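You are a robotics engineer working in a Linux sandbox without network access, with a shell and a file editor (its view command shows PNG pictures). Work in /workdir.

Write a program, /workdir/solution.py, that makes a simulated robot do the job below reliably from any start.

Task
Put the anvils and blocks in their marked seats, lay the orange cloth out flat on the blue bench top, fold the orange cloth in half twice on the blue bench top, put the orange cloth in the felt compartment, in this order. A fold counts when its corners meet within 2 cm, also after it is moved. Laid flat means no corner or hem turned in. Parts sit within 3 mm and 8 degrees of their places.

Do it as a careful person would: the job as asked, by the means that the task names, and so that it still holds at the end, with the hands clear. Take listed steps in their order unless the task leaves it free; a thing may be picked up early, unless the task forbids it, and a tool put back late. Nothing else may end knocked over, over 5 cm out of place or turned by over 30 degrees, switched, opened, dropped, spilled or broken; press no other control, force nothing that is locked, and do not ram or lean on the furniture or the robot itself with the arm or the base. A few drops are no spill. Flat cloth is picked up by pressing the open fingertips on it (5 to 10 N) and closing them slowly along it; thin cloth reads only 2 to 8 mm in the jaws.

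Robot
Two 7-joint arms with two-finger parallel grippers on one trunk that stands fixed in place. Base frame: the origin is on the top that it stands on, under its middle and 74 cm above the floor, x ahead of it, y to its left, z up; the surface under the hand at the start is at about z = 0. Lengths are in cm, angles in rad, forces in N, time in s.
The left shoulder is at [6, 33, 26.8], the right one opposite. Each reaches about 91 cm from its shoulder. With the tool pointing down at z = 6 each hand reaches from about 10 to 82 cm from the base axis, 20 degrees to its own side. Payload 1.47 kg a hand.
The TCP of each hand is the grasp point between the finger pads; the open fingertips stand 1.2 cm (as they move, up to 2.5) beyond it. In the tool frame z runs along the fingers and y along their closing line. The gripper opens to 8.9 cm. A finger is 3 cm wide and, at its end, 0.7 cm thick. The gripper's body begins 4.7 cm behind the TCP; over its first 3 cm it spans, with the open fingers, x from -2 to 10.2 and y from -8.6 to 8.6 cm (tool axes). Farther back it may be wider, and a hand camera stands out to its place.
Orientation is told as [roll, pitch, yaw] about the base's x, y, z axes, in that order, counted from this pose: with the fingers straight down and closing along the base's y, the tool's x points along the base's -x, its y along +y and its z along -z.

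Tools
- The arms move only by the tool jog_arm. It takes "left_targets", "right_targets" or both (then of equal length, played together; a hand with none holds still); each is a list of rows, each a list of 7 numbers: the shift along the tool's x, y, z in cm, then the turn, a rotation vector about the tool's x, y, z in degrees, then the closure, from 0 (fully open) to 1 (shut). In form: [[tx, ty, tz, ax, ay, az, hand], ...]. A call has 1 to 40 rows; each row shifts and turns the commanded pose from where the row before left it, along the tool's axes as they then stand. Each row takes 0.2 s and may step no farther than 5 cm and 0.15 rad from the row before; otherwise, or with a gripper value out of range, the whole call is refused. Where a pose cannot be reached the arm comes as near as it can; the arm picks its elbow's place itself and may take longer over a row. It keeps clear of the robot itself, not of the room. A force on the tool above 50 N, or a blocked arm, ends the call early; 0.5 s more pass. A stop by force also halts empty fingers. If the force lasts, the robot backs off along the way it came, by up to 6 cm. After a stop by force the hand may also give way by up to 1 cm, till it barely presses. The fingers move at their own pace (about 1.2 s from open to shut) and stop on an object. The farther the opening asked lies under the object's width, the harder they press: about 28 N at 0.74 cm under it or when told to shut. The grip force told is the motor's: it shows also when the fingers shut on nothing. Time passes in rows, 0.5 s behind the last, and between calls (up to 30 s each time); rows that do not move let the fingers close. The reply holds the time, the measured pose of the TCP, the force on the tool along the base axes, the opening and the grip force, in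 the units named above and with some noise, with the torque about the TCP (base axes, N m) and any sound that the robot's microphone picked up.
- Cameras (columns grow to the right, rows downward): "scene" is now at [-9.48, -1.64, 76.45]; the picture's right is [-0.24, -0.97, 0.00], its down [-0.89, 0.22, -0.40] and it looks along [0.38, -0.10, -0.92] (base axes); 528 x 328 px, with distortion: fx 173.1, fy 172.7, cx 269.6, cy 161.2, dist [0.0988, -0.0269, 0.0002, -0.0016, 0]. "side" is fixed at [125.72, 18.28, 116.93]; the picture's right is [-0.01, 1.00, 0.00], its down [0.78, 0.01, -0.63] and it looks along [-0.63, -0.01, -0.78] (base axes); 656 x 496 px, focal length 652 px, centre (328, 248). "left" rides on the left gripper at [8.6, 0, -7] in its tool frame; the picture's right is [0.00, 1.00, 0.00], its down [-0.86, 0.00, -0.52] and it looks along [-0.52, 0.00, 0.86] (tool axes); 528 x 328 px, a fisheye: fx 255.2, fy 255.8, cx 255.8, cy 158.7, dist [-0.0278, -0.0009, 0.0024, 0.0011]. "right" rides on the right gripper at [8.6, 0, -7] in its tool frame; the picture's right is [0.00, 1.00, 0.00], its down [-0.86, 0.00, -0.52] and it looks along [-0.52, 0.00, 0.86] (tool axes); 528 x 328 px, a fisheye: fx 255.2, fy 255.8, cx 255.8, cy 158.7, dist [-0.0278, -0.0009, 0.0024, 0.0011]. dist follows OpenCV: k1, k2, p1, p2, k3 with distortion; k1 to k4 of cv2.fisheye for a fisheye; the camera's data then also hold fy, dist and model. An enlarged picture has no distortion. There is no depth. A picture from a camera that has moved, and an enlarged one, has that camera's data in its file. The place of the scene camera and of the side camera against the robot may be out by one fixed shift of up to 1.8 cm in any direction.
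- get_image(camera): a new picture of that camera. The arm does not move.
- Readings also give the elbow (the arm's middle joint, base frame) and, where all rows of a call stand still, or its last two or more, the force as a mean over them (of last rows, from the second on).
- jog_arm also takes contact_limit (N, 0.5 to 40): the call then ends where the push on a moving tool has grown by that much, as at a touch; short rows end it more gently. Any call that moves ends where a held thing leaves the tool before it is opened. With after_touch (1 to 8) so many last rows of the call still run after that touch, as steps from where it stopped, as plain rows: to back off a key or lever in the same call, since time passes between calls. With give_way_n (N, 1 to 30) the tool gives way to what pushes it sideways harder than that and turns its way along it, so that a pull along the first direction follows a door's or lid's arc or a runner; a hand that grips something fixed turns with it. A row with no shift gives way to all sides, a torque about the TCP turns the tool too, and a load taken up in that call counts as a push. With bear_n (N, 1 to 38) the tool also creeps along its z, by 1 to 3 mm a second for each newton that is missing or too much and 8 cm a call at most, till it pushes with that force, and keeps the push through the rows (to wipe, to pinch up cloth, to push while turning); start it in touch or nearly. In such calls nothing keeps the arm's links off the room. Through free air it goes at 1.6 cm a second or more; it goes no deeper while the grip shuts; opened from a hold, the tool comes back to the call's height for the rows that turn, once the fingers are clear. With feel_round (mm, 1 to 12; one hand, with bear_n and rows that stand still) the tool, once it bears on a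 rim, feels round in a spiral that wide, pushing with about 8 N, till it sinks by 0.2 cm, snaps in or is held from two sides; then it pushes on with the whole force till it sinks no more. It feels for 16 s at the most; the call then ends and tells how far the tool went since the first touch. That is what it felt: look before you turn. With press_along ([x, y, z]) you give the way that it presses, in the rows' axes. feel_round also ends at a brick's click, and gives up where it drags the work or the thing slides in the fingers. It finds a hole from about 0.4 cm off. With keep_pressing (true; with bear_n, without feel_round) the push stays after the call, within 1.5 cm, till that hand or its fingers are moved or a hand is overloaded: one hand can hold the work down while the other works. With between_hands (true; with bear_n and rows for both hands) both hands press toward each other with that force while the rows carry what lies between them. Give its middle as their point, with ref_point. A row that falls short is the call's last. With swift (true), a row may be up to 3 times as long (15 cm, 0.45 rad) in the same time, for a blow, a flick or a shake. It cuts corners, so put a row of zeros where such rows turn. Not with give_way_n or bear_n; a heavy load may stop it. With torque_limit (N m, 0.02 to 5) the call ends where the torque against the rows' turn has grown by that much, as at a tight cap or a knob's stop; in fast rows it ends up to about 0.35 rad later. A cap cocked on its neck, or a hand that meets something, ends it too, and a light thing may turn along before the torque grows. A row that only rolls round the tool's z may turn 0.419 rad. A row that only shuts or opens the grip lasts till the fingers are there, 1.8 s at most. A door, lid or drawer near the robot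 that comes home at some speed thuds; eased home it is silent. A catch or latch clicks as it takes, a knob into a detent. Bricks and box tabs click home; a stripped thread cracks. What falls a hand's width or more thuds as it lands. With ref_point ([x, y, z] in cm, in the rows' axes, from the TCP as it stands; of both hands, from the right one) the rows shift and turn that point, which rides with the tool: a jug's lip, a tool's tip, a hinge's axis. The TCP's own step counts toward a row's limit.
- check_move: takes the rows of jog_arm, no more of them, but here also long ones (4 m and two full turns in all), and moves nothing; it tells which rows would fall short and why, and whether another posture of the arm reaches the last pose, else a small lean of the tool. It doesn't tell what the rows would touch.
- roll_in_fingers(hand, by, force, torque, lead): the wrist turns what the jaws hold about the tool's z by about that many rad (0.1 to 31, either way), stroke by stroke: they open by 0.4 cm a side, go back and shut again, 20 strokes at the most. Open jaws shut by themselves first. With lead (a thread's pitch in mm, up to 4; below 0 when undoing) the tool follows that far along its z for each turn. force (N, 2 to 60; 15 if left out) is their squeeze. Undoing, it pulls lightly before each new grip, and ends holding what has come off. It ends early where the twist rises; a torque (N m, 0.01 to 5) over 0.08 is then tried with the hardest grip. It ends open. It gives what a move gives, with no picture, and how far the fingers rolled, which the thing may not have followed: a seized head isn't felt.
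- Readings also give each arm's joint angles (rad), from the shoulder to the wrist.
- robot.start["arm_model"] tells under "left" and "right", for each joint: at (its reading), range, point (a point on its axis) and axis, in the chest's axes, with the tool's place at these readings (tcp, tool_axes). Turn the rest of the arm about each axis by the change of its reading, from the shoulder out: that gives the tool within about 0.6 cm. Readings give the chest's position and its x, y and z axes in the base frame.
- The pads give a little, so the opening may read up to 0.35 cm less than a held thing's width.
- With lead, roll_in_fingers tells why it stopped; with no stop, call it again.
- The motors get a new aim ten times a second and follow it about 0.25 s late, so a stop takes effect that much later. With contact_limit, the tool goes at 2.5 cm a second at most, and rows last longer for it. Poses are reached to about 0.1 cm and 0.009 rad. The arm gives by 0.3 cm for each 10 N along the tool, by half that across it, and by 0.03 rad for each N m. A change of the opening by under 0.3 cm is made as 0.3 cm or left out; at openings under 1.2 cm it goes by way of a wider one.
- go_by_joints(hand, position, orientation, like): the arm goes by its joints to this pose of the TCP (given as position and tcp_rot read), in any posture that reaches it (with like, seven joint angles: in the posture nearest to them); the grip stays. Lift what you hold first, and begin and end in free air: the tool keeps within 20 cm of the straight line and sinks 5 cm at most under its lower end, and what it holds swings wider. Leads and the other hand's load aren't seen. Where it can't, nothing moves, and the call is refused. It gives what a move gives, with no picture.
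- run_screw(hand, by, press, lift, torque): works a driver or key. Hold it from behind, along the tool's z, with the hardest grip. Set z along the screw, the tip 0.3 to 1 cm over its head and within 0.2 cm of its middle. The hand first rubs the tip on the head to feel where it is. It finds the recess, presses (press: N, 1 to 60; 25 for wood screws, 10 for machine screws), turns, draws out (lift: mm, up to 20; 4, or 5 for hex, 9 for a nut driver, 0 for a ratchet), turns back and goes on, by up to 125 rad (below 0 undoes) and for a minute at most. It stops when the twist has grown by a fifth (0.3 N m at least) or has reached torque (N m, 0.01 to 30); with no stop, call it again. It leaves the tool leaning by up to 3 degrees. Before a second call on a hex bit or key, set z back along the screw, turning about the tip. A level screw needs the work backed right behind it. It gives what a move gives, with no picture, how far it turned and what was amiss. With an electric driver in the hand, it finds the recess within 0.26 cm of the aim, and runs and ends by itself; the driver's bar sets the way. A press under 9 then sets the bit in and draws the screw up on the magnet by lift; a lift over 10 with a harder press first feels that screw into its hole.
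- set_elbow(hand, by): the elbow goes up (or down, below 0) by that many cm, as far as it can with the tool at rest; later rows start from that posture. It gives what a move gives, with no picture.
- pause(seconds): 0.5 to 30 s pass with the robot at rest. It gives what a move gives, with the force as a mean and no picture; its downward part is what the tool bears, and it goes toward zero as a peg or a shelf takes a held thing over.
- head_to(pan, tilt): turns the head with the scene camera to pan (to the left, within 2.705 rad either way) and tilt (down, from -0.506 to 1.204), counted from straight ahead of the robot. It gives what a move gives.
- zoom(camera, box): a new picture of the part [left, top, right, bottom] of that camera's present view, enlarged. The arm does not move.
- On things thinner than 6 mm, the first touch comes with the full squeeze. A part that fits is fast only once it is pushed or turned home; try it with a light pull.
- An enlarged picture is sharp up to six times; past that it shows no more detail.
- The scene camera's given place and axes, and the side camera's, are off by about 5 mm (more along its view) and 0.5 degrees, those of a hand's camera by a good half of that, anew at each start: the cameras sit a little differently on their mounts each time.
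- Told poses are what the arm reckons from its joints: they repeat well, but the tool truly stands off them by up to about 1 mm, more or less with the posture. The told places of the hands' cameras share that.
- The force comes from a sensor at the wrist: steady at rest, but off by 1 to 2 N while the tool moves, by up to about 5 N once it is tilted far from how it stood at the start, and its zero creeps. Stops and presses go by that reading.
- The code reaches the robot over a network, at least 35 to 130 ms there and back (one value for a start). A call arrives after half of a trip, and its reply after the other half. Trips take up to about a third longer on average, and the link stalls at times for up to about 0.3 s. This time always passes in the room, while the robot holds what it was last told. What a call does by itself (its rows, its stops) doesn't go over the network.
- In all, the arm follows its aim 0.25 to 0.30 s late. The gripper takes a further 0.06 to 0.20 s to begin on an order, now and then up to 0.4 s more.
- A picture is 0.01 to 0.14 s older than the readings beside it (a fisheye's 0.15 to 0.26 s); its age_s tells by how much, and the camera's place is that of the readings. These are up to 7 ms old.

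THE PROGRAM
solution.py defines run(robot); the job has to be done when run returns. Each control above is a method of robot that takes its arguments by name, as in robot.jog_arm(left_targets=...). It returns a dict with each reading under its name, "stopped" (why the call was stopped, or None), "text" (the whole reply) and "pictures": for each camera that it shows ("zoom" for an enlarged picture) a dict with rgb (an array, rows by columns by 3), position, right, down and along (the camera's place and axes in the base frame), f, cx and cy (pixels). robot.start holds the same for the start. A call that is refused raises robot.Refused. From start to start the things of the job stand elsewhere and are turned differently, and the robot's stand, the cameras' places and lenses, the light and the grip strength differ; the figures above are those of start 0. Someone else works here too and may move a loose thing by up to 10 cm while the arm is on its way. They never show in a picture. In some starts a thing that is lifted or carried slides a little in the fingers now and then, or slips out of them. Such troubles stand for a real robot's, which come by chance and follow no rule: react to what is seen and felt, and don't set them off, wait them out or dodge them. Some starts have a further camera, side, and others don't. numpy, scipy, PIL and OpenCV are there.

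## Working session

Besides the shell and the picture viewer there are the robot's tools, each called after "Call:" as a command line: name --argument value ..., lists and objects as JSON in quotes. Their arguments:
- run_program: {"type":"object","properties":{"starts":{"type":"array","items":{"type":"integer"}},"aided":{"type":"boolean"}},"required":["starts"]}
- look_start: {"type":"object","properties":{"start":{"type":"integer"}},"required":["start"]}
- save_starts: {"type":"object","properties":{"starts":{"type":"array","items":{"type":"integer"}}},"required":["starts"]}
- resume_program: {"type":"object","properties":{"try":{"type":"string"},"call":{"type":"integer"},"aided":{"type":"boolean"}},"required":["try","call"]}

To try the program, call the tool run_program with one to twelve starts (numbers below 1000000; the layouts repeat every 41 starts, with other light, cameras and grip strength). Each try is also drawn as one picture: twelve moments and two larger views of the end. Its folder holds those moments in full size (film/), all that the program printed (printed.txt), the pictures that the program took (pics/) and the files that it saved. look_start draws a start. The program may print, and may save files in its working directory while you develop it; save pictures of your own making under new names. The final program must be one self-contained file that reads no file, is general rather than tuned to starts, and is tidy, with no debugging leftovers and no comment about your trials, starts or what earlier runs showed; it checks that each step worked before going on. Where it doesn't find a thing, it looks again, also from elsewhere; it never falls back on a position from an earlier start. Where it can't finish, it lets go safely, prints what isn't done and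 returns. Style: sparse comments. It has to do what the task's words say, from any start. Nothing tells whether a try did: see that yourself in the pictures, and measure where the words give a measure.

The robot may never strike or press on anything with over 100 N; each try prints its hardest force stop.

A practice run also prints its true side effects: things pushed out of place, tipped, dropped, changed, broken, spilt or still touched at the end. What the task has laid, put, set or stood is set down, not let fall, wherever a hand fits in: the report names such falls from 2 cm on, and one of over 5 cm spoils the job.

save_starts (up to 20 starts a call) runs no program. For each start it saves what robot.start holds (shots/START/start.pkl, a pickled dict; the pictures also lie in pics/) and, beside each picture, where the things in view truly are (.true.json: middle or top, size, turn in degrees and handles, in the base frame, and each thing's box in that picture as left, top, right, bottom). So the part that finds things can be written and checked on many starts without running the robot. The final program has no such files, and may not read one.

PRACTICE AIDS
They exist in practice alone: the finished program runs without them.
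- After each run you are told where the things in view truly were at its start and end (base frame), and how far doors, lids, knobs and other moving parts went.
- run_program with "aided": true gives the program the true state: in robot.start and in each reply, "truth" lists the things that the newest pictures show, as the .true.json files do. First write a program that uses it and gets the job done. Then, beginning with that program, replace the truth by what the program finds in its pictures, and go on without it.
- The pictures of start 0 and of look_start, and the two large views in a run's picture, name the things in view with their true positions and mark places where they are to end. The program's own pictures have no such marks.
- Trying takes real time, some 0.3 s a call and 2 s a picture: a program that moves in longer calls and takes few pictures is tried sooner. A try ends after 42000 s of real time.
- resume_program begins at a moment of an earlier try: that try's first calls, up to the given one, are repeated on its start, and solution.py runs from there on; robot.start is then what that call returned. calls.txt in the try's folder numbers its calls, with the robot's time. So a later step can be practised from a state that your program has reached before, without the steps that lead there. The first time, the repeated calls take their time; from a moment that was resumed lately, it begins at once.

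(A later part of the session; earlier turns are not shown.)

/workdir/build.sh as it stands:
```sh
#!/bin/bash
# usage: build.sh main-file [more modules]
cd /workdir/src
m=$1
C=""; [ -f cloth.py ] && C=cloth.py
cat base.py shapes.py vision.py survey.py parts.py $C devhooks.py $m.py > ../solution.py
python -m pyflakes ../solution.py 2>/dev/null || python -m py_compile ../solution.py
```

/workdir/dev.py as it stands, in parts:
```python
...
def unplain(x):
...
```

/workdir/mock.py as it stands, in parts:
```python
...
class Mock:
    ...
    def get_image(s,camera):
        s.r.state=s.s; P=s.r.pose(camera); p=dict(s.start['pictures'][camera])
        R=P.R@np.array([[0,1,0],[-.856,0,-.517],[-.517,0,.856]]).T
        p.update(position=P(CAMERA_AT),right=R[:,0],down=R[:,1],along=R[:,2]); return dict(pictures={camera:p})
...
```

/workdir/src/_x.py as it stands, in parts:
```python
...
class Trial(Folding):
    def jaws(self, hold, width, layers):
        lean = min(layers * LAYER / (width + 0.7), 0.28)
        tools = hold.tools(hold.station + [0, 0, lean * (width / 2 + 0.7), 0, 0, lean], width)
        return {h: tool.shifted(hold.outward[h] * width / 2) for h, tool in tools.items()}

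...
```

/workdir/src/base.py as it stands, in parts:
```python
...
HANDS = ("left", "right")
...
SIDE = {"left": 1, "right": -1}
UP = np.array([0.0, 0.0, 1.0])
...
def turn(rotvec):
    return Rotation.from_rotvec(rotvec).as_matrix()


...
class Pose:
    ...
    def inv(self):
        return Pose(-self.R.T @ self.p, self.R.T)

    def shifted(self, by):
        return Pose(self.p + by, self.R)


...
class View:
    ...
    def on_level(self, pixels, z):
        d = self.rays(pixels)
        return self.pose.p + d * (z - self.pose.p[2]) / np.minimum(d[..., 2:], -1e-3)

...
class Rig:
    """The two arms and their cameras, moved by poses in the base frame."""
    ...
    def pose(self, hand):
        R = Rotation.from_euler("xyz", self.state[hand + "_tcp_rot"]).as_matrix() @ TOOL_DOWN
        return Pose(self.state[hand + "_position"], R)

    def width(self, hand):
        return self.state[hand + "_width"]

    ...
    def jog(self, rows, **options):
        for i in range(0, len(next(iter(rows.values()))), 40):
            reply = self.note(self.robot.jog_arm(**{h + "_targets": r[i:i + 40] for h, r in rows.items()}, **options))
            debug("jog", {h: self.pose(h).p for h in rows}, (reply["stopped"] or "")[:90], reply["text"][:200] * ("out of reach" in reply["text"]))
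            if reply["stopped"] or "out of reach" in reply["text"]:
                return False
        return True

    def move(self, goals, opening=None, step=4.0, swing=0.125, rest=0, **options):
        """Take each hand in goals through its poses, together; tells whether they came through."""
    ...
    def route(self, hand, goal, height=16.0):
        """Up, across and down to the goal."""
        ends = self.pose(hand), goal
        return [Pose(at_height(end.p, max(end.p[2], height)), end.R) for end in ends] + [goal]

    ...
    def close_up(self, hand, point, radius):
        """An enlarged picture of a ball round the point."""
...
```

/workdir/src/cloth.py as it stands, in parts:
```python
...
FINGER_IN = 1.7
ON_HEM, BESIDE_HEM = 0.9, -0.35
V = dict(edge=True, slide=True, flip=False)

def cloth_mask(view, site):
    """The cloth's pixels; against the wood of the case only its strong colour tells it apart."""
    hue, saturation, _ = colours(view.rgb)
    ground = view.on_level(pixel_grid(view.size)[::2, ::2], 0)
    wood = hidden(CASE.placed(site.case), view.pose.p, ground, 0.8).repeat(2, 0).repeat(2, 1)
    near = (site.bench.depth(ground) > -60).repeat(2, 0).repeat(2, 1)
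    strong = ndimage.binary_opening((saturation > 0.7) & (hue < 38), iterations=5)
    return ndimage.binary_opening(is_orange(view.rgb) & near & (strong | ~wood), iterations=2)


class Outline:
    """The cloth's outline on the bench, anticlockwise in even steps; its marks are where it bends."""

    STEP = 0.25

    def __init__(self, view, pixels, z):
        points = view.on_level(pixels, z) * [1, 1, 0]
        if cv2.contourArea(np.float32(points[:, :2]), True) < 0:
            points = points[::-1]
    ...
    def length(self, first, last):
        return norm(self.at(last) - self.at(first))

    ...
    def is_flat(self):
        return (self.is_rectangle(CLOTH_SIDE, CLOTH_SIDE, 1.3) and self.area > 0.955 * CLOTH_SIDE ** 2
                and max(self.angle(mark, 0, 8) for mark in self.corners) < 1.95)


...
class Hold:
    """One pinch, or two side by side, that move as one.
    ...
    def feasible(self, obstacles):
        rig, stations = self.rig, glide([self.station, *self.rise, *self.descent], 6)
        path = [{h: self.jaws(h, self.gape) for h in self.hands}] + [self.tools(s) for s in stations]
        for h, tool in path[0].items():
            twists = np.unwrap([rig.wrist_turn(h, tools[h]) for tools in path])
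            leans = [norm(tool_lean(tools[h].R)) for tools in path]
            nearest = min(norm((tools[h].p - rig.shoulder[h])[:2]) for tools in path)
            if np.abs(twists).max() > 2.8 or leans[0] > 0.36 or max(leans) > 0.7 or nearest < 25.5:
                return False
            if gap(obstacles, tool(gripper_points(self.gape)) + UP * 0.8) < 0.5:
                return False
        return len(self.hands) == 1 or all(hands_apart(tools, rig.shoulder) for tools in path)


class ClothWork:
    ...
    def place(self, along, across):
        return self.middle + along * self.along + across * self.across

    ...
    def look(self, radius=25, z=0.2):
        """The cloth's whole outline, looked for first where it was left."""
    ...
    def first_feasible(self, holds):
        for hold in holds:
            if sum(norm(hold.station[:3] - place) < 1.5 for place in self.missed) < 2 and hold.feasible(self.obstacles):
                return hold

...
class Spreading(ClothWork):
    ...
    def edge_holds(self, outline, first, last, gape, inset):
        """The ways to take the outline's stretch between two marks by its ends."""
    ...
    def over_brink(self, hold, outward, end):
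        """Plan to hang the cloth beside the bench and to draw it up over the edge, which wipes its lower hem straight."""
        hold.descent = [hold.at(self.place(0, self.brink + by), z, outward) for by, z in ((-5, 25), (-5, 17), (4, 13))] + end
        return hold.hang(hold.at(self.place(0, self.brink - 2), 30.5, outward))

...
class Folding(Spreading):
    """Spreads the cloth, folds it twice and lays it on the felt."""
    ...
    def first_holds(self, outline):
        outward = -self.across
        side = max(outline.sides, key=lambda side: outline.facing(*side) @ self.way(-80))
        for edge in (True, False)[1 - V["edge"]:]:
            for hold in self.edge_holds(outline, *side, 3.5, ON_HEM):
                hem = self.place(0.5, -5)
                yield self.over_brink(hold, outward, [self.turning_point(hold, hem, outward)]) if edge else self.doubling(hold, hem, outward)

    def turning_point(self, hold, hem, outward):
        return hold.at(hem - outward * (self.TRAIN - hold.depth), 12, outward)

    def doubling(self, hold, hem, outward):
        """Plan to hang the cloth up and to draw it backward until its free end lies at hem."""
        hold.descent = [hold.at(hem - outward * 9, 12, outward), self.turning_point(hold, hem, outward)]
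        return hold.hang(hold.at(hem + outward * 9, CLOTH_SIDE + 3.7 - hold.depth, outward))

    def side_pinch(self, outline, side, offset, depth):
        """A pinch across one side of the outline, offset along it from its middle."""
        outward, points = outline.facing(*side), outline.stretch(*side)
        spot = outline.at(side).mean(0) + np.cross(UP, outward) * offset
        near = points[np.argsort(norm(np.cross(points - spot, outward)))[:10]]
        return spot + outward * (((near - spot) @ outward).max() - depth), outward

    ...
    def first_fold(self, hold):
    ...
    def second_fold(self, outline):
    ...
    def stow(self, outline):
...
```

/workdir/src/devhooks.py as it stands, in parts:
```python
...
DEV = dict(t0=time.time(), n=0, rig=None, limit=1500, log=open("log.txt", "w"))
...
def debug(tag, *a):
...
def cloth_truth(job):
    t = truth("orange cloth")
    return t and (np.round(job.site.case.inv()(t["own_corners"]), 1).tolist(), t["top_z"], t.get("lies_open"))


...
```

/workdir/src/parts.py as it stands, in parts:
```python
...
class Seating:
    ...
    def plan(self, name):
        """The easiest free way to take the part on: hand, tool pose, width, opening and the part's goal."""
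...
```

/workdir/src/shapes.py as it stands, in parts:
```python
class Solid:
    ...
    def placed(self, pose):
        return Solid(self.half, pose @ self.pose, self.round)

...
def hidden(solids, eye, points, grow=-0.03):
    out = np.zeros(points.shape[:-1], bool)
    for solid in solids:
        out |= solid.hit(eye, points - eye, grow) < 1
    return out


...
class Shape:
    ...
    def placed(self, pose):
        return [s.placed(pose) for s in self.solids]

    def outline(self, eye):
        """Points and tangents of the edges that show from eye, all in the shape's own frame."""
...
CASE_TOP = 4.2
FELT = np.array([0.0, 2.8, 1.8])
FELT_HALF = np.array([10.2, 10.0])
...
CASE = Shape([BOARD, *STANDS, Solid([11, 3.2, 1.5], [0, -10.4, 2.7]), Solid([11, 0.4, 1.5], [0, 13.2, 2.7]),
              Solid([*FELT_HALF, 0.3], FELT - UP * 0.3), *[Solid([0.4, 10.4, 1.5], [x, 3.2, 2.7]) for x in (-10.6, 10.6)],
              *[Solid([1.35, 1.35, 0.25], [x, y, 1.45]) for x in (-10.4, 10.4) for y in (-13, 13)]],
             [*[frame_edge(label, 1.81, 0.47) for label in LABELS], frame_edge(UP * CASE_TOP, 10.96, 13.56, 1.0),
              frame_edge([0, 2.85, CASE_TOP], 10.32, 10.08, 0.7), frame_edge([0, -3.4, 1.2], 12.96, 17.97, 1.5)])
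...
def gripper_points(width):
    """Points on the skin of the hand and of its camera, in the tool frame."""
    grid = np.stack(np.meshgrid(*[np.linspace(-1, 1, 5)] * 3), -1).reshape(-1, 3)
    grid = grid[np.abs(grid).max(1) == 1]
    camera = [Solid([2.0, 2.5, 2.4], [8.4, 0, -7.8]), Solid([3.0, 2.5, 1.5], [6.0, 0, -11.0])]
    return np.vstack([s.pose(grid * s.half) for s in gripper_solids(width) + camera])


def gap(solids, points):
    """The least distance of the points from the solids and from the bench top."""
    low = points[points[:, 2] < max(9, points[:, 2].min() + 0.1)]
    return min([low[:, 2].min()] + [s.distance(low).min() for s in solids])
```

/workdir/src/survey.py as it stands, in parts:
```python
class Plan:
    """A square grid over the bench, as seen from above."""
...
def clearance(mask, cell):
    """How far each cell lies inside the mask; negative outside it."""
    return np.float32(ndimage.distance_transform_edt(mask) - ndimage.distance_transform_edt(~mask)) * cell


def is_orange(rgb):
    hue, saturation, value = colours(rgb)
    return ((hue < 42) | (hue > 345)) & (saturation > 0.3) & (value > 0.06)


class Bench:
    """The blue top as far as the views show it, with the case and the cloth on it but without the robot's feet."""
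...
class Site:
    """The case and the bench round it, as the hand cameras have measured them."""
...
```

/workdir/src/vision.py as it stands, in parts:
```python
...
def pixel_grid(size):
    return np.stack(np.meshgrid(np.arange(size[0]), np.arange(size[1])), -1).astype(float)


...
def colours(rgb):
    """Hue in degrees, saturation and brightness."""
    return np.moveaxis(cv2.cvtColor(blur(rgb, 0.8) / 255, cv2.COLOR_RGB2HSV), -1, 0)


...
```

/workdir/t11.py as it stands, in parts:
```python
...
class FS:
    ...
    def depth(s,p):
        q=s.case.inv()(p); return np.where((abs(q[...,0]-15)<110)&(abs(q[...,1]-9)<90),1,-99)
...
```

```bash
cd /workdir; cat > t13.py <<'E'
from t11 import *
seen=set()
for f in sorted(glob.glob('runs/01[01]_start*/d*_look.pkl')+glob.glob('runs/008_start*/d*_look.pkl'))[::-1]:
    k=f.split('/')[1]
    if k in seen: continue
    d=unplain(pickle.load(open(f,'rb'))); v=d['view']
    h,s,val=colours(v.rgb); g=v.on_level(pixel_grid(v.size),0)
    wood=hidden(CASE.placed(d['case']),v.pose.p,g,-0.1); out=~hidden(CASE.placed(d['case']),v.pose.p,g,1)&is_orange(v.rgb)&(FS(d['case']).depth(g)>0)
    if wood.sum()<8000 or out.sum()<5000: continue
    seen.add(k)
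    hm,sm,vm=[np.median(x[out]) for x in (h,s,val)]
    w=wood&is_orange(v.rgb)
    like=(abs(h-hm)<5)&(s>.88*sm)&(val>.6*vm)
    print(k,'cloth',np.round([hm,sm,vm],2),np.percentile(h[out],[3,97]).round(0),np.percentile(s[out],[3,97]).round(2),'wood h',np.percentile(h[w],[3,20,50]).round(0),'s',np.percentile(s[w],[50,80,97]).round(2),'like',like[w].mean().round(2),like[out].mean().round(2),ndimage.binary_opening(like&w,iterations=3).sum())
E
python t13.py
```

```text
011_start7 cloth [29.7   0.75  0.97] [26. 31.] [0.58 0.78] wood h [24. 27. 34.] s [0.47 0.61 0.69] like 0.0 0.94 0
010_start9 cloth [28.03  0.73  0.94] [26. 29.] [0.58 0.76] wood h [25. 29. 34.] s [0.48 0.62 0.73] like 0.0 0.94 0
010_start7 cloth [28.77  0.74  0.97] [22. 30.] [0.45 0.79] wood h [25. 28. 33.] s [0.48 0.62 0.69] like 0.0 0.83 0
010_start6 cloth [29.1   0.68  0.99] [25. 30.] [0.48 0.76] wood h [29. 32. 36.] s [0.5  0.59 0.71] like 0.0 0.87 0
010_start5 cloth [26.6   0.79  0.93] [23. 35.] [0.32 0.82] wood h [24. 28. 32.] s [0.57 0.71 0.78] like 0.0 0.82 0
010_start4 cloth [25.57  0.7   0.89] [20. 27.] [0.44 0.77] wood h [25. 27. 32.] s [0.5  0.65 0.71] like 0.0 0.84 0
010_start3 cloth [26.29  0.69  1.  ] [20. 28.] [0.47 0.77] wood h [26. 28. 32.] s [0.46 0.63 0.72] like 0.0 0.87 0
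010_start2 cloth [27.05  0.74  0.88] [22. 29.] [0.52 0.78] wood h [23. 26. 33.] s [0.47 0.65 0.73] like 0.0 0.9 0
010_start16 cloth [25.43  0.7   0.97] [18. 27.] [0.42 0.8 ] wood h [25. 27. 31.] s [0.55 0.66 0.76] like 0.0 0.76 0
010_start14 cloth [25.15  0.73  0.89] [19. 27.] [0.49 0.77] wood h [24. 26. 30.] s [0.49 0.62 0.73] like 0.0 0.85 0
010_start12 cloth [26.87  0.73  0.9 ] [22. 30.] [0.5  0.79] wood h [26. 29. 34.] s [0.48 0.64 0.73] like 0.0 0.87 0
010_start10 cloth [26.8   0.7   0.99] [22. 28.] [0.47 0.75] wood h [26. 29. 34.] s [0.49 0.61 0.68] like 0.0 0.87 0
010_start0 cloth [27.98  0.73  0.95] [23. 30.] [0.48 0.78] wood h [28. 30. 36.] s [0.47 0.63 0.71] like 0.0 0.87 0
008_start9 cloth [27.41  0.7   0.9 ] [19. 30.] [0.4  0.77] wood h [25. 30. 34.] s [0.43 0.59 0.78] like 0.0 0.73 0
008_start8 cloth [28.67  0.76  0.91] [22. 30.] [0.48 0.81] wood h [26. 33. 35.] s [0.45 0.54 0.7 ] like 0.0 0.9 0
008_start7 cloth [28.63  0.74  0.9 ] [21. 30.] [0.45 0.78] wood h [24. 25. 33.] s [0.42 0.64 0.67] like 0.0 0.84 0
008_start6 cloth [29.92  0.73  0.99] [19. 32.] [0.34 0.8 ] wood h [28. 33. 36.] s [0.44 0.57 0.75] like 0.0 0.83 0
008_start5 cloth [26.92  0.81  0.9 ] [15. 29.] [0.33 0.84] wood h [17. 25. 32.] s [0.55 0.63 0.82] like 0.0 0.77 0
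008_start4 cloth [26.53  0.75  0.68] [15. 30.] [0.39 0.87] wood h [24. 25. 32.] s [0.48 0.68 0.71] like 0.01 0.64 0
008_start3 cloth [27.99  0.74  0.88] [19. 29.] [0.39 0.8 ] wood h [25. 30. 33.] s [0.42 0.49 0.68] like 0.0 0.72 0
008_start2 cloth [28.25  0.76  0.81] [10. 30.] [0.36 0.79] wood h [23. 24. 33.] s [0.46 0.66 0.69] like 0.0 0.9 0
008_start11 cloth [24.51  0.65  0.89] [18. 28.] [0.42 0.78] wood h [25. 30. 33.] s [0.43 0.56 0.76] like 0.0 0.75 0
008_start10 cloth [27.01  0.58  0.97] [18. 31.] [0.33 0.78] wood h [23. 25. 31.] s [0.51 0.62 0.66] like 0.0 0.58 0
008_start1 cloth [26.17  0.7   0.67] [18. 29.] [0.4  0.84] wood h [25. 30. 33.] s [0.52 0.64 0.84] like 0.0 0.66 0
008_start0 cloth [28.93  0.73  0.91] [20. 31.] [0.44 0.78] wood h [26. 28. 36.] s [0.43 0.64 0.68] like 0.0 0.71 0
```

```bash
cd /workdir; python - <<'E'
s=open('src/cloth.py').read()
a=s.index('def cloth_mask'); b=s.index('class Outline')
s=s[:a]+'''def cloth_mask(view, site):
    """The cloth's pixels; against the wood of the case only its full colour tells it apart."""
    tones, pixels = colours(view.rgb), pixel_grid(view.size)[::2, ::2]
    ground = view.on_level(pixels, 0)
    felt = np.all([np.abs(site.case.inv()(view.on_level(pixels, z)) - FELT)[..., :2] < FELT_HALF - 0.3 for z in (FELT[2], CASE_TOP)], (0, 3))
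    wood, near = (mask.repeat(2, 0).repeat(2, 1) for mask in
                  (hidden(CASE.placed(site.case), view.pose.p, ground, 0.8) & ~felt, site.bench.depth(ground) > -60))
    plain = is_orange(view.rgb) & near & ~wood
    hue, saturation, value = np.median(tones[:, plain], 1) if plain.sum() > 3000 else (27, 0.72, 0.9)
    full = (np.abs(tones[0] - hue) < 5) & (tones[1] > 0.86 * saturation) & (tones[2] > 0.6 * value) & near
    return ndimage.binary_opening(plain | ndimage.binary_opening(full, np.ones((7, 7))), iterations=2)


'''+s[b:]
s=s.replace('''        for edge in (True, False)[1 - V["edge"]:]:
            for hold in self.edge_holds(outline, *side, 3.5, ON_HEM):
                hem = self.place(0.5, -5)
                yield self.over_brink(hold, outward, [self.turning_point(hold, hem, outward)]) if edge else self.doubling(hold, hem, outward)
''','''        half, hem = outline.length(*side) / 2 + 0.2 - FINGER_IN, self.place(0.5, -5)
        hold = Hold(self.rig, {h: self.side_pinch(outline, side, SIDE[h] * half, 3.5 + ON_HEM) for h in HANDS}, (1, 1), 3.5, ON_HEM)
        if V["edge"]:
            yield self.over_brink(hold, outward, [self.turning_point(hold, hem, outward)])
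        yield self.doubling(hold, hem, outward)
''')
s=s.replace('''                return False
            if gap(obstacles, tool(gripper_points(self.gape)) + UP * 0.8) < 0.5:
                return False
''','''                debug("no", h, np.abs(twists).max(), leans[0], max(leans), nearest)
                return False
            if gap(obstacles, tool(gripper_points(self.gape)) + UP * 0.8) < 0.5:
                debug("no", h, "gap")
                return False
''')
open('src/cloth.py','w').write(s)
E
./build.sh run_cloth; python mock.py 4 >/dev/null; grep -v " jog:\|peek\|down:" /tmp/mock/log.txt | cut -c1-110 | head -36
```

```text
[0 0] variant: 4 {'edge': True, 'slide': True, 'flip': False}
[0 0] brink: -26.539799 [33.27  0.02  0.  ]
[10 0] look: #1 211.00 [[16.1, 14.9, 13.9, 13.7], [0.2, 0.2, 0.2, 0.1], [1.9, 1.3, 2.0, 1.5]] None
[10 0] no: left 3.71 0.00 0.00 44.98
[10 0] ACT: D 0.71 [43.19  4.31  0.  ]
[19 0] pinched: [0.2] [0.0]
[37 1] look: #4 568.45 [[28.6, 21.9, 21.9, 23.0], [0.2, 0.1, 0.2, 0.2], [1.6, 1.5, 2.0, 1.7]] None
[37 1] ACT: R+ 3.73 {'left': np.float64(0.7606369466225865), 'right': np.float64(0.9668212933007126)} [27.01 2
[44 1] pinched: [0.2, 0.2] [0.0, 0.0]
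[50 1] tightened: False 27.30 {'left': (([0., 0., 0.]), 0.2), 'right': (([0., 0., 0.]), 0.2)}
[62 1] look: #7 401.15 [[0.2, 0.2, 0.2, 0.6], [0.0, 0.0, 0.0, 32.1], [1.1, 1.1, 1.2, 1.5]] None
[62 1] no: left 5.62 0.00 0.49 27.67
[62 1] no: left 5.62 0.00 0.49 27.67
[62 1] no: left 3.13 0.00 0.00 41.65
[62 1] no: right 3.24 0.00 0.07 59.53
[62 1] no: right 2.44 0.60 0.60 59.70
[62 1] no: left 4.24 0.00 0.51 44.88
[62 1] no: right 3.51 0.60 0.60 59.70
[62 1] ACT: R- 3.52 {'left': np.float64(0.5704777099669399), 'right': np.float64(0.9544711020721397)} [33.05 -
[69 1] pinched: [0.2, 0.2] [0.0, 0.0]
[74 1] tightened: False 27.30 {'left': (([0., 0., 0.]), 0.2), 'right': (([0., 0., 0.]), 0.2)}
[87 1] look: #10 807.25 [[27.1, 29.6, 26.8, 28.8], [0.1, 0.2, 0.1, 0.5], [1.7, 1.7, 1.7, 1.9]] None
[88 2] look: #11 860.88 [[30.1, 29.4, 26.6, 29.0], [0.2, 0.2, 0.2, 1.7], [1.6, 1.7, 1.7, 2.2]] None
[88 2] ACT: He 2.12 180.25 27.08
[95 2] pinched: [0.2, 0.2] [0.0, 0.0]
[115 2] look: #14 935.69 [[30.4, 30.2, 30.5, 30.3], [0.2, 0.1, 0.3, 0.1], [1.7, 1.7, 1.7, 1.7]] None
[115 2] ACT: f1
[122 2] pinched: [0.2, 0.2] [0.0, 0.0]
[135 2] slide: {'left': ([-0. , -1.3,  0. ]), 'right': ([-0. , -1.3,  0. ])}
[144 2] look: #18 462.91 [[14.9, 30.2, 15.1, 30.3], [0.1, 0.1, 0.2, 0.2], [1.7, 1.7, 1.7, 1.7]] None
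[144 2] FOLDED: None
[144 2] ACT: f2
[144 2] no: left 2.83 0.03 0.03 30.98
[144 2] TROUBLE: the folded cloth is out of reach
[146 2] look: #19 464.84 [[14.9, 30.4, 14.9, 30.4], [0.1, 0.2, 0.1, 0.1], [1.7, 1.7, 1.7, 1.7]] None
[146 2] no: right 6.66 0.60 0.60 57.17
```

```bash
cd /workdir; sed -i 's/np.abs(twists).max() > 2.8 or/np.abs(twists).max() > (2.8 if self.span > 16 else 2.97) or/' src/cloth.py; ./build.sh run_cloth; python mock.py 4 >/dev/null; grep -v " jog:\|peek\|down:" /tmp/mock/log.txt | cut -c1-150 | tail -12; python mock.py 22 > /dev/null;  grep "ACT\|TROU\|CRASH" /tmp/mock/log.txt | cut -c1-70;  python mock.py 3 > /dev/null;  grep "ACT\|TROU\|CRASH" /tmp/mock/log.txt | cut -c1-70
```

```text
[144 2] look: #18 462.91 [[14.9, 30.2, 15.1, 30.3], [0.1, 0.1, 0.2, 0.2], [1.7, 1.7, 1.7, 1.7]] None
[144 2] FOLDED: None
[144 2] ACT: f2
[153 2] pinched: [0.42, 0.42] [0.03, 0.03]
[176 2] look: #22 228.68 [[15.0, 15.2, 15.0, 14.9], [0.1, 0.1, 0.1, 0.0], [1.6, 1.6, 1.6, 1.6]] None
[176 2] FOLDED: None
[176 2] ACT: st
[182 2] pinched: [0.8] [0.05]
[201 2] look: #25 196.14 [[13.9, 13.9, 13.9, 13.8], [0.1, 0.1, 0.1, 0.0], [1.6, 1.7, 1.7, 1.6]] None
[201 2] FOLDED: None
[201 2] STOWED: [7.04 7.9  1.8 ] None
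[201 2] ACT: DONE
[10 0] ACT: D 0.71 [43.19  4.31  0.  ]
[37 0] ACT: R+ 3.73 {'left': np.float64(0.7606369466225865), 'right': 
[62 1] ACT: R- 3.52 {'left': np.float64(0.5704777099669399), 'right': 
[88 1] ACT: He 2.12 180.25 27.08
[115 1] ACT: f1
[144 2] ACT: f2
[176 2] ACT: st
[201 2] ACT: DONE
[10 0] ACT: D 0.71 [43.19  4.31  0.  ]
[37 0] ACT: R+ 3.73 {'left': np.float64(0.7606369466225865), 'right': 
[62 1] ACT: R- 3.52 {'left': np.float64(0.5704777099669399), 'right': 
[88 1] ACT: H+ 2.12 180.25 27.08
[113 2] ACT: f1
[139 2] ACT: f2
[171 2] ACT: st
[197 2] ACT: DONE
```

```bash
cd /workdir; cat > src/run_res.py <<'E'


def known_site(rig):
    site = Site.__new__(Site)
    site.rig, site.case = rig, Pose([27.66, -1.33, 0], turn(UP * np.radians(45.23)))
    rig.mount["left"] = Pose([-0.05, 0.02, -0.25], turn(np.radians([0.05, -0.08, -0.02])))
    b = site.bench = Bench.__new__(Bench)
    b.plan = Plan(site.case.p, 85, .5)
    q = site.case.inv()(b.plan.points)
    b.map = clearance((abs(q[..., 0] - 15.1) < 60) & (abs(q[..., 1] - 9.1) < 35.5), .5)
    return site


def run(robot):
    rig = DEV["rig"] = Rig(robot)
    DEV["limit"] = 1500
    robot.start["pictures"]["side"] = robot.get_image(camera="side")["pictures"]["side"]
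    try:
        job = Folding(known_site(rig))
        job.last_seen = job.site.case([32, -3, 0])
        outline = job.look()
        debug("flat", outline.is_flat())
        job.stow(job.second_fold(job.first_fold(job.first_feasible(job.first_holds(outline)))))
    except (Exception, OutOfTime):
        debug("CRASH", traceback.format_exc()[-900:])
E
./build.sh run_res
```

```text
(no output)
```

Call:
resume_program --try "010_start7" --call 43 --aided true

```text
start 7: the program ran to its end; ended at 209 s after 38 calls; force stops 0; side effects: anvil cloth is still touched; picture: runs/014_start7/film.png
truly, at the start (base frame, cm): flat anvil middle [51.6, -9.6, 1.8], turned 12.0 degrees; vee anvil middle [39.2, -20.1, 3.4], turned -50.0 degrees; steel hardness block middle [33.4, -21.4, 2.1], turned 45.0 degrees; brass hardness block middle [44.7, -12.7, 2.1], turned -130.0 degrees; orange cloth middle [65.9, 21.5, 2.2], its own corners [[58.5, 21.8, 0.7], [69.7, 29.6, 2.3], [66.0, 25.4, 5.8], [64.1, 7.4, 0.1]], 26% lying open; blue bench top top [31.8, 15.6, 0.0], turned 45.0 degrees; felt compartment top [25.6, 0.5, 1.8], turned 45.0 degrees; anvil case middle [27.6, -1.5, 2.7], turned 45.0 degrees; anvil case work board middle [30.0, -3.9, 1.7], turned 45.0 degrees
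truly, at the end (base frame, cm): flat anvil middle [51.6, -9.6, 1.8], turned 12.0 degrees; vee anvil middle [39.2, -20.1, 3.4], turned -50.0 degrees; steel hardness block middle [33.4, -21.4, 2.1], turned 45.0 degrees; brass hardness block middle [44.7, -12.7, 2.1], turned -130.0 degrees; orange cloth middle [57.7, 23.0, 0.8], its own corners [[47.8, 14.7, 0.2], [68.1, 12.6, 3.5], [65.8, 13.4, 0.5], [45.4, 25.8, 0.1]], 45% lying open; blue bench top top [31.8, 15.6, 0.0], turned 45.0 degrees; felt compartment top [25.6, 0.5, 1.8], turned 45.0 degrees; anvil case work board middle [30.0, -3.9, 1.7], turned 45.0 degrees; anvil case middle [27.6, -1.5, 2.7], turned 45.0 degrees
```

```bash
cd /workdir; grep -v " jog: .*}  $" runs/014_start7/log.txt | sed 's/np.float64//g' | cut -c1-290
```

```text
[124 3] brink: -26.63982 [33.11  0.07  0.  ]
[126 13] look: #1 923.67 [[29.4, 30.3, 30.0, 30.5], [0.6, 0.7, 0.6, 0.4], [1.7, 1.9, 1.7, 1.7]] ([[47.8, -18.1, 0.1], [16.9, -17.8, 0.1], [15.7, 12.0, 0.1], [46.7, 12.6, 0.1]], 1.4, 0.94)
[126 13] flat: True
[126 13] ACT: f1
[132 35] down: {'left': (([0.1, 0.1, 2.7]), ([ 0.04, -0.03,  0.  ])), 'right': (([-0.2,  0.2,  4.3]), ([-0.03, -0.1 , -0.  ]))} [(0.0), (0.3)]
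[134 63] pinched: [0.21, 0.21] [0.0, 0.0]
[142 148] peek: #2 [0.21, 0.21] ([[48.6, 13.5, 10.7], [17.7, 14.3, 10.0], [16.8, -4.8, 0.1], [47.8, -4.9, 0.1]], 13.1, 0.65)
[142 150] corner: #3 left [48.16 -4.45  0.  ] -0.48 -0.82 0.18 ([[48.6, 13.5, 10.7], [17.7, 14.3, 10.0], [16.8, -4.8, 0.1], [47.8, -4.9, 0.1]], 13.1, 0.65)
[142 159] corner: #4 right [17.12 -4.41  0.  ] -0.52 1.12 0.24 ([[48.6, 13.5, 10.7], [17.7, 14.3, 10.0], [16.8, -4.8, 0.1], [47.8, -4.9, 0.1]], 13.1, 0.65)
[147 200] peek: #5 [0.21, 0.21] ([[47.7, -1.0, 0.7], [16.7, -0.4, 0.4], [16.4, -5.3, 0.1], [47.7, -4.4, 0.1]], 3.5, 0.49)
[149 221] down: {'left': (([ 0.2, -0.5,  4.3]), ([ 0.02, -0.05, -0.  ])), 'right': (([0.4, 0. , 3.8]), ([ 0.  , -0.04, -0.  ]))} [(0.0), (0.5)]
[149 224] corner: #6 left [48.15 -4.55  0.  ] -0.30 0.14 0.16 ([[47.8, -1.1, 0.1], [17.1, -0.9, 0.6], [16.5, -5.2, 0.1], [47.8, -4.8, 0.1]], 2.7, 0.5)
[149 230] corner: #7 right [17.02 -4.92  0.  ] 0.11 0.25 0.19 ([[47.8, -1.1, 0.1], [17.1, -0.9, 0.6], [16.5, -5.2, 0.1], [47.8, -4.8, 0.1]], 2.7, 0.5)
[149 230] slide: {'left': ([-0.06, -1.  ,  0.  ]), 'right': ([-0.06, -1.41,  0.  ])}
[151 263] peek: #8 ([[47.8, -2.1, 0.1], [17.1, -2.1, 0.6], [16.5, -6.5, 0.1], [47.7, -5.7, 0.1]], 2.7, 0.5)
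[158 320] look: #9 489.37 [[15.4, 30.8, 15.3, 31.3], [0.2, 0.2, 0.4, 0.3], [1.7, 1.7, 1.7, 1.7]] ([[47.5, -5.3, 0.2], [16.9, -5.7, 0.2], [16.4, -6.8, 0.1], [47.8, -5.8, 0.1]], 1.9, 0.5)
[158 320] FOLDED: ('ERR', 1.27)
[158 320] ACT: f2
[165 356] down: {'left': (([ 0.4, -0.3,  1.4]), ([0.01, 0.01, 0.01])), 'right': (([-0.3, -0.5,  5. ]), ([-0.01, -0.02, -0.01]))} [(0.0), (0.4)]
[168 411] pinched: [0.53, 0.17] [0.03, 0.03]
[171 464] TROUBLE: the fingers did not catch the cloth
[176 483] look: #10 482.17 [[14.5, 31.0, 15.3, 29.7], [1.1, 0.7, 0.4, 0.4], [2.4, 1.8, 1.7, 1.7]] ([[47.5, -5.2, 0.2], [17.3, -5.9, 0.3], [16.4, -6.2, 0.1], [47.7, -5.7, 0.1]], 1.9, 0.5)
[176 483] FOLDED: ('ERR', 0.92)
[183 526] down: {'left': (([-0.1,  0. ,  2.7]), ([-0.02,  0.07, -0.01])), 'right': (([-0.5, -0.5,  4.3]), ([-0.07,  0.02, -0.  ]))} [(-0.2), (0.2)]
[185 576] pinched: [0.23, 0.8] [0.02, 0.02]
[192 673] peek: #11 [0.23, 0.17] ([[24.6, -2.5, 0.1], [34.6, -14.4, 13.7], [34.9, -13.2, 6.5], [27.9, 9.5, 0.4]], 13.7, 0.35)
[192 677] corner: #12 left [28.79 13.01  0.  ] 5.00 -1.37 2.49 ([[24.6, -2.5, 0.1], [34.6, -14.4, 13.7], [34.9, -13.3, 6.5], [27.9, 9.5, 0.4]], 13.7, 0.35)
[192 677] ACT: re
[199 792] peek: #13 [0.23, 0.17] ([[25.3, -2.7, 0.2], [34.8, -14.3, 14.2], [34.9, -13.6, 6.7], [30.6, 6.7, 0.1]], 14.2, 0.36)
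[199 795] corner: #14 left [32.53 13.33  0.  ] 2.84 1.70 2.51 ([[25.3, -2.7, 0.2], [34.8, -14.3, 14.2], [34.9, -13.6, 6.7], [30.6, 6.7, 0.1]], 14.2, 0.36)
[199 795] ACT: re
[206 856] peek: #15 [0.23, 0.17] ([[25.4, -3.0, 0.2], [34.9, -14.2, 14.3], [35.1, -13.7, 6.7], [30.8, 6.7, 0.1]], 14.3, 0.36)
[206 859] corner: #16 left [32.9  13.21  0.  ] 2.52 1.90 2.45 ([[25.4, -3.0, 0.2], [34.9, -14.2, 14.3], [35.1, -13.7, 6.7], [30.8, 6.7, 0.1]], 14.3, 0.36)
[206 859] ACT: re
[209 903] CRASH: Traceback (most recent call last): |   File "solution.py", line 1982, in run |     job.stow(job.second_fold(job.first_fold(job.first_feasible(job.first_holds(outline))))) |              ~~~~~~~~~~~~~~~^^^^^^^^^^^^^^^^^^^^^^^^^^^^^^^^^^^^^^^^^^^^^^^^^^^^^^^^^^^^^^ |   File 
```

```bash
cd /workdir; cat helds.py; python helds.py 14 4 400 7:2,5,8,9,10,11,13,6
```

```text
"""helds.py run cols size s:n,n,n ..."""
from dev import *
import cv2
run,cols,size=map(int,sys.argv[1:4]); ims=[]
for a in sys.argv[4:]:
    s,ns=a.split(':')
    for n in ns.split(','):
        f=glob.glob(f'runs/{run:03d}_start{s}/d{int(n):03d}_*.pkl')
        im=cv2.resize(pickle.load(open(f[0],'rb'))['view']['rgb'][...,::-1],(size,size),interpolation=cv2.INTER_AREA) if f else np.zeros((size,size,3),np.uint8)
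        cv2.putText(im,f'{s}#{n}',(2,12),0,.45,(0,255,255),1); ims.append(im)
ims+=[np.zeros_like(ims[0])]*(-len(ims)%cols)
cv2.imwrite('pics/m.png',np.vstack([np.hstack(ims[i:i+cols]) for i in range(0,len(ims),cols)]))
```

View /workdir/pics/m.png

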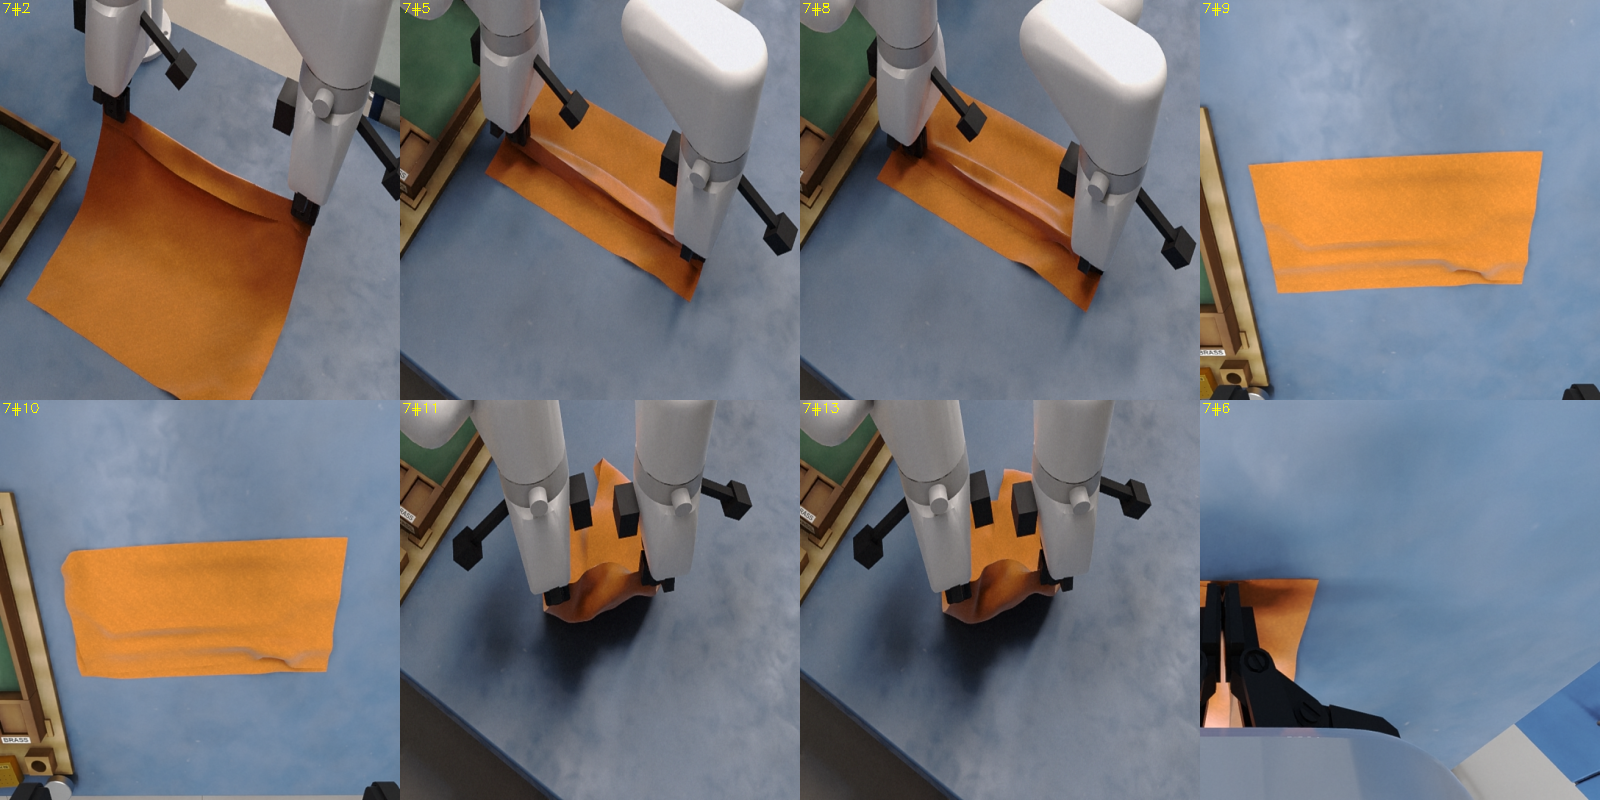

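```bash
cd /workdir
for s in 5 7 9; do grep -v " jog:" runs/010_start$s/log.txt | grep -A3 FOLDED | grep "pinched\|pressed" | sed 's/np.float64//g'| cut -c1-170; done; sed -n 44,68p runs/014_start7/calls.txt | tr '\n' ';'
python - <<'E'
s=open('/workdir/src/run_res.py').read()
s=s[:s.index('def run(robot)')]
open('/workdir/src/known.py','w').write(s)
E
cat > src/exp6.py <<'E'


def trial(job, specs):
    rig, holds = job.rig, {}
    for h, (u, v, sense, gape, force, step) in specs.items():
        out = job.along * sense
        holds[h] = Hold(rig, {"left": (job.site.case([u, v, 0]) - out * gape, out)}, [-sense], gape, 0, step)
        for d in (holds[h].yaws, holds[h].skews):
            d[h] = d["left"]
    for h, hold in holds.items():
        rig.opening[h] = hold.gape
    tools = {h: hold.jaws(h, hold.gape) for h, hold in holds.items()}
    idle = {h: rig.force(h)[2] for h in holds}
    rig.move({h: rig.route(h, t.shifted(UP * 3), 7) + [t.shifted(UP * z) for z in (1.6, 0.8, 0.3, -0.08)] for h, t in tools.items()}, step=4.8, swing=0.14, rest=2)
    feel = lambda tag: debug(tag, {h: (rig.width(h), rig.force(h)[2], (np.array(rig.state[h + "_wrist_torque"]) @ rig.pose(h).R)[:2]) for h in holds})
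    sink = {h: 0.03 * (specs[h][4] + idle[h] - rig.force(h)[2]) for h in holds}

    def work(shares, z):
        rows = {}
        for h, hold in holds.items():
            start = hold.jaws(h, rig.opening[h])
            rows[h] = rig.rows(start, [hold.jaws(h, hold.gape * s).shifted(UP * zz) for s, zz in zip(shares, z(h))], [hold.gape * s for s in shares])
            rig.opening[h] = hold.gape * shares[-1]
        rig.jog(rows)

    debug("TRIAL", specs)
    work([1, 1], lambda h: [-sink[h]] * 2)
    feel("pressed")
    work(np.r_[np.linspace(1, 0, 13)[1:], 0, 0], lambda h: [0] * 14)
    feel("closed")
    work([0] * 3, lambda h: [sink[h] + z for z in (0.5, 1.5, 2.5)])
    feel("lifted")
    for h in holds:
        debug("hand", dict(keep=1, view=rig.close_up(h, rig.pose(h)([0, 0, 3]), 5)), h, cloth_truth(job))
    work(np.r_[0, 0, 0, 0, np.linspace(0.3, 1.03, 7), [1.03] * 5], lambda h: [-1.2, -2.1, -2.55] + [-2.55] * 10 + [-2, 0, 2])


def run(robot):
    rig = DEV["rig"] = Rig(robot)
    DEV["limit"] = 1500
    try:
        job = Folding(known_site(rig))
        trial(job, dict(right=(17.8, -3.9, -1, 6, 10, 0), left=(46.6, -3.6, 1, 4, 20, 0)))
        trial(job, dict(left=(41, -3.5, 1, 6, 20, 0)))
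        rig.move({"right": rig.pose("right").shifted(UP * 8 - job.along * 14)})
        trial(job, dict(left=(33, -3.5, 1, 8.5, 6, 0)))
        job.last_seen = job.site.case([32, 2, 0])
        job.look(19)
    except (Exception, OutOfTime):
        debug("CRASH", traceback.format_exc()[-900:])
E
cat > bx.sh <<'E'
#!/bin/bash
cd /workdir; cat src/known.py src/$1.py > src/_x.py; ./build.sh _x
E
./bx.sh exp6; python mock.py 7 | cut -c1-200 | tail -8
```

```text
[335 3172] pressed: {'left': ([-0.6,  0.7,  7. ]), 'right': ([-0.3, -0.4,  3.7])} {'left': (-0.2), 'right': (-0.2)}
[346 3332] pinched: {'left': 0.16, 'right': 0.0}
[161 1350] pressed: {'left': ([-0.2,  0.1,  3.5]), 'right': ([-0.2, -0.3,  3.6])} {'left': (0.0), 'right': (0.2)}
[167 1441] pinched: {'left': 0.21, 'right': 0.21}
44 124.0 s get_image;45 125.6 s jog_arm;46 125.7 s get_image;47 125.8 s zoom;48 131.7 s jog_arm;49 134.4 s jog_arm;50 142.4 s jog_arm;51 142.6 s zoom;52 142.7 s zoom;53 143.1 s get_image;54 143.2 s zoom;55 146.7 s jog_arm;56 146.8 s zoom;57 148.7 s jog_arm;58 148.8 s zoom;59 149.2 s zoom;60 150.9 s jog_arm;61 151.0 s zoom;62 154.1 s jog_arm;63 157.9 s jog_arm;64 158.0 s zoom;65 164.9 s jog_arm;66 167.6 s jog_arm;67 170.6 s jog_arm;68 175.5 s jog_arm;[14 0] hand: #2 left None
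[21 0] TRIAL: {'left': (41, -3.5, 1, 6, 20, 0)}
[26 0] hand: #3 left None
[35 0] TRIAL: {'left': (33, -3.5, 1, 8.5, 6, 0)}
[41 0] hand: #4 left None
[51 0] look: #5 869.12 [[29.9, 29.7, 26.9, 29.1], [0.2, 0.1, 0.1, 1.7], [1.7, 1.7, 1.7, 2.2]] None
[53 1] look: #6 867.67 [[30.3, 29.4, 26.8, 29.0], [0.3, 0.1, 0.2, 1.6], [1.6, 1.7, 1.7, 2.3]] None
```

```bash
cd /workdir; python - <<'E'
s=open('src/exp6.py').read()
m='        rig.move({"right": rig.pose("right").shifted(UP * 8 - job.along * 14)})\n'
t='        trial(job, dict(left=(41, -3.5, 1, 6, 20, 0)))\n'
s=s.replace(t+m,m.replace('rig.pose("right").shifted(UP * 8 - job.along * 14)','[rig.pose("right").shifted(UP * 8 - job.along * a) for a in (0, 14)]')+t)
open('src/exp6.py','w').write(s)
E
./bx.sh exp6
```

```text
(no output)
```

Call:
resume_program --try "014_start7" --call 62 --aided true

```text
start 7: the program ran to its end; ended at 202 s after 24 calls; force stops 0; side effects: none; picture: runs/015_start7/film.png
truly, at the start (base frame, cm): flat anvil middle [51.6, -9.6, 1.8], turned 12.0 degrees; vee anvil middle [39.2, -20.1, 3.4], turned -50.0 degrees; steel hardness block middle [33.4, -21.4, 2.1], turned 45.0 degrees; brass hardness block middle [44.7, -12.7, 2.1], turned -130.0 degrees; orange cloth middle [65.9, 21.5, 2.2], its own corners [[58.5, 21.8, 0.7], [69.7, 29.6, 2.3], [66.0, 25.4, 5.8], [64.1, 7.4, 0.1]], 26% lying open; blue bench top top [31.8, 15.6, 0.0], turned 45.0 degrees; felt compartment top [25.6, 0.5, 1.8], turned 45.0 degrees; anvil case middle [27.6, -1.5, 2.7], turned 45.0 degrees; anvil case work board middle [30.0, -3.9, 1.7], turned 45.0 degrees
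truly, at the end (base frame, cm): flat anvil middle [51.6, -9.6, 1.8], turned 12.0 degrees; vee anvil middle [39.2, -20.1, 3.4], turned -50.0 degrees; steel hardness block middle [33.4, -21.4, 2.1], turned 45.0 degrees; brass hardness block middle [44.7, -12.7, 2.1], turned -130.0 degrees; orange cloth middle [50.2, 22.8, 0.3], its own corners [[63.8, 25.5, 0.2], [46.6, 7.4, 0.2], [46.6, 6.4, 0.1], [65.5, 26.2, 0.1]], 48% lying open; blue bench top top [31.8, 15.6, 0.0], turned 45.0 degrees; felt compartment top [25.6, 0.5, 1.8], turned 45.0 degrees; anvil case middle [27.6, -1.5, 2.7], turned 45.0 degrees; anvil case work board middle [30.0, -3.9, 1.7], turned 45.0 degrees
```

```bash
cd /workdir; grep -v " jog: .*}  $" runs/015_start7/log.txt | sed 's/np.float64//g' | cut -c1-250; python helds.py 15 5 320 7:1,2,3,4,5
```

```text
[154 301] brink: -26.63982 [33.11  0.07  0.  ]
[159 319] TRIAL: {'right': (17.8, -3.9, -1, 6, 10, 0), 'left': (46.6, -3.6, 1, 4, 20, 0)}
[160 335] pressed: {'right': (6.01, (6.4), ([-0.08,  0.06])), 'left': (4.03, (10.6), ([-0.18, -0.07]))}
[164 372] closed: {'right': (1.15, (7.6), ([-0.06,  0.01])), 'left': (0.23, (10.0), ([-0.04, -0.04]))}
[165 385] lifted: {'right': (1.11, (0.0), ([-0.  ,  0.03])), 'left': (0.23, (-0.2), ([-0.06, -0.01]))}
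[165 390] hand: #1 right ([[42.6, -6.0, 2.3], [22.7, -5.8, 0.9], [19.5, -6.4, 0.1], [47.2, -6.9, 0.1]], 4.1, 0.47)
[165 394] hand: #2 left ([[42.6, -6.0, 2.3], [22.7, -5.8, 0.9], [19.5, -6.4, 0.1], [47.2, -6.9, 0.1]], 4.1, 0.47)
[174 444] TRIAL: {'left': (41, -3.5, 1, 6, 20, 0)}
[175 451] pressed: {'left': (6.09, (11.2), ([-0.18, -0.07]))}
[178 483] closed: {'left': (0.32, (11.6), ([ 0.  , -0.17]))}
[180 499] lifted: {'left': (0.27, (0.0), ([-0.01, -0.09]))}
[180 502] hand: #3 left ([[38.6, -7.7, 0.1], [18.5, -6.8, 0.2], [17.1, -7.3, 0.1], [42.6, -8.1, 0.1]], 5.0, 0.45)
[186 558] TRIAL: {'left': (33, -3.5, 1, 8.5, 6, 0)}
[187 568] pressed: {'left': (8.57, (4.1), ([-0.09, -0.06]))}
[191 611] closed: {'left': (0.36, (5.2), ([ 0.01, -0.06]))}
[192 628] lifted: {'left': (0.36, (-0.7), ([-0.03, -0.06]))}
[192 631] hand: #4 left ([[38.1, -9.4, 0.2], [19.6, -7.7, 0.3], [18.0, -8.3, 0.1], [39.7, -10.3, 0.1]], 5.5, 0.41)
[202 710] look: #5 457.18 [[15.2, 26.9, 15.2, 31.5], [0.2, 1.9, 0.2, 1.9], [1.7, 1.7, 1.7, 1.7]] ([[44.5, -6.8, 0.2], [19.5, -7.3, 0.2], [18.8, -8.0, 0.1], [46.2, -7.5, 0.1]], 2.8, 0.48)
```

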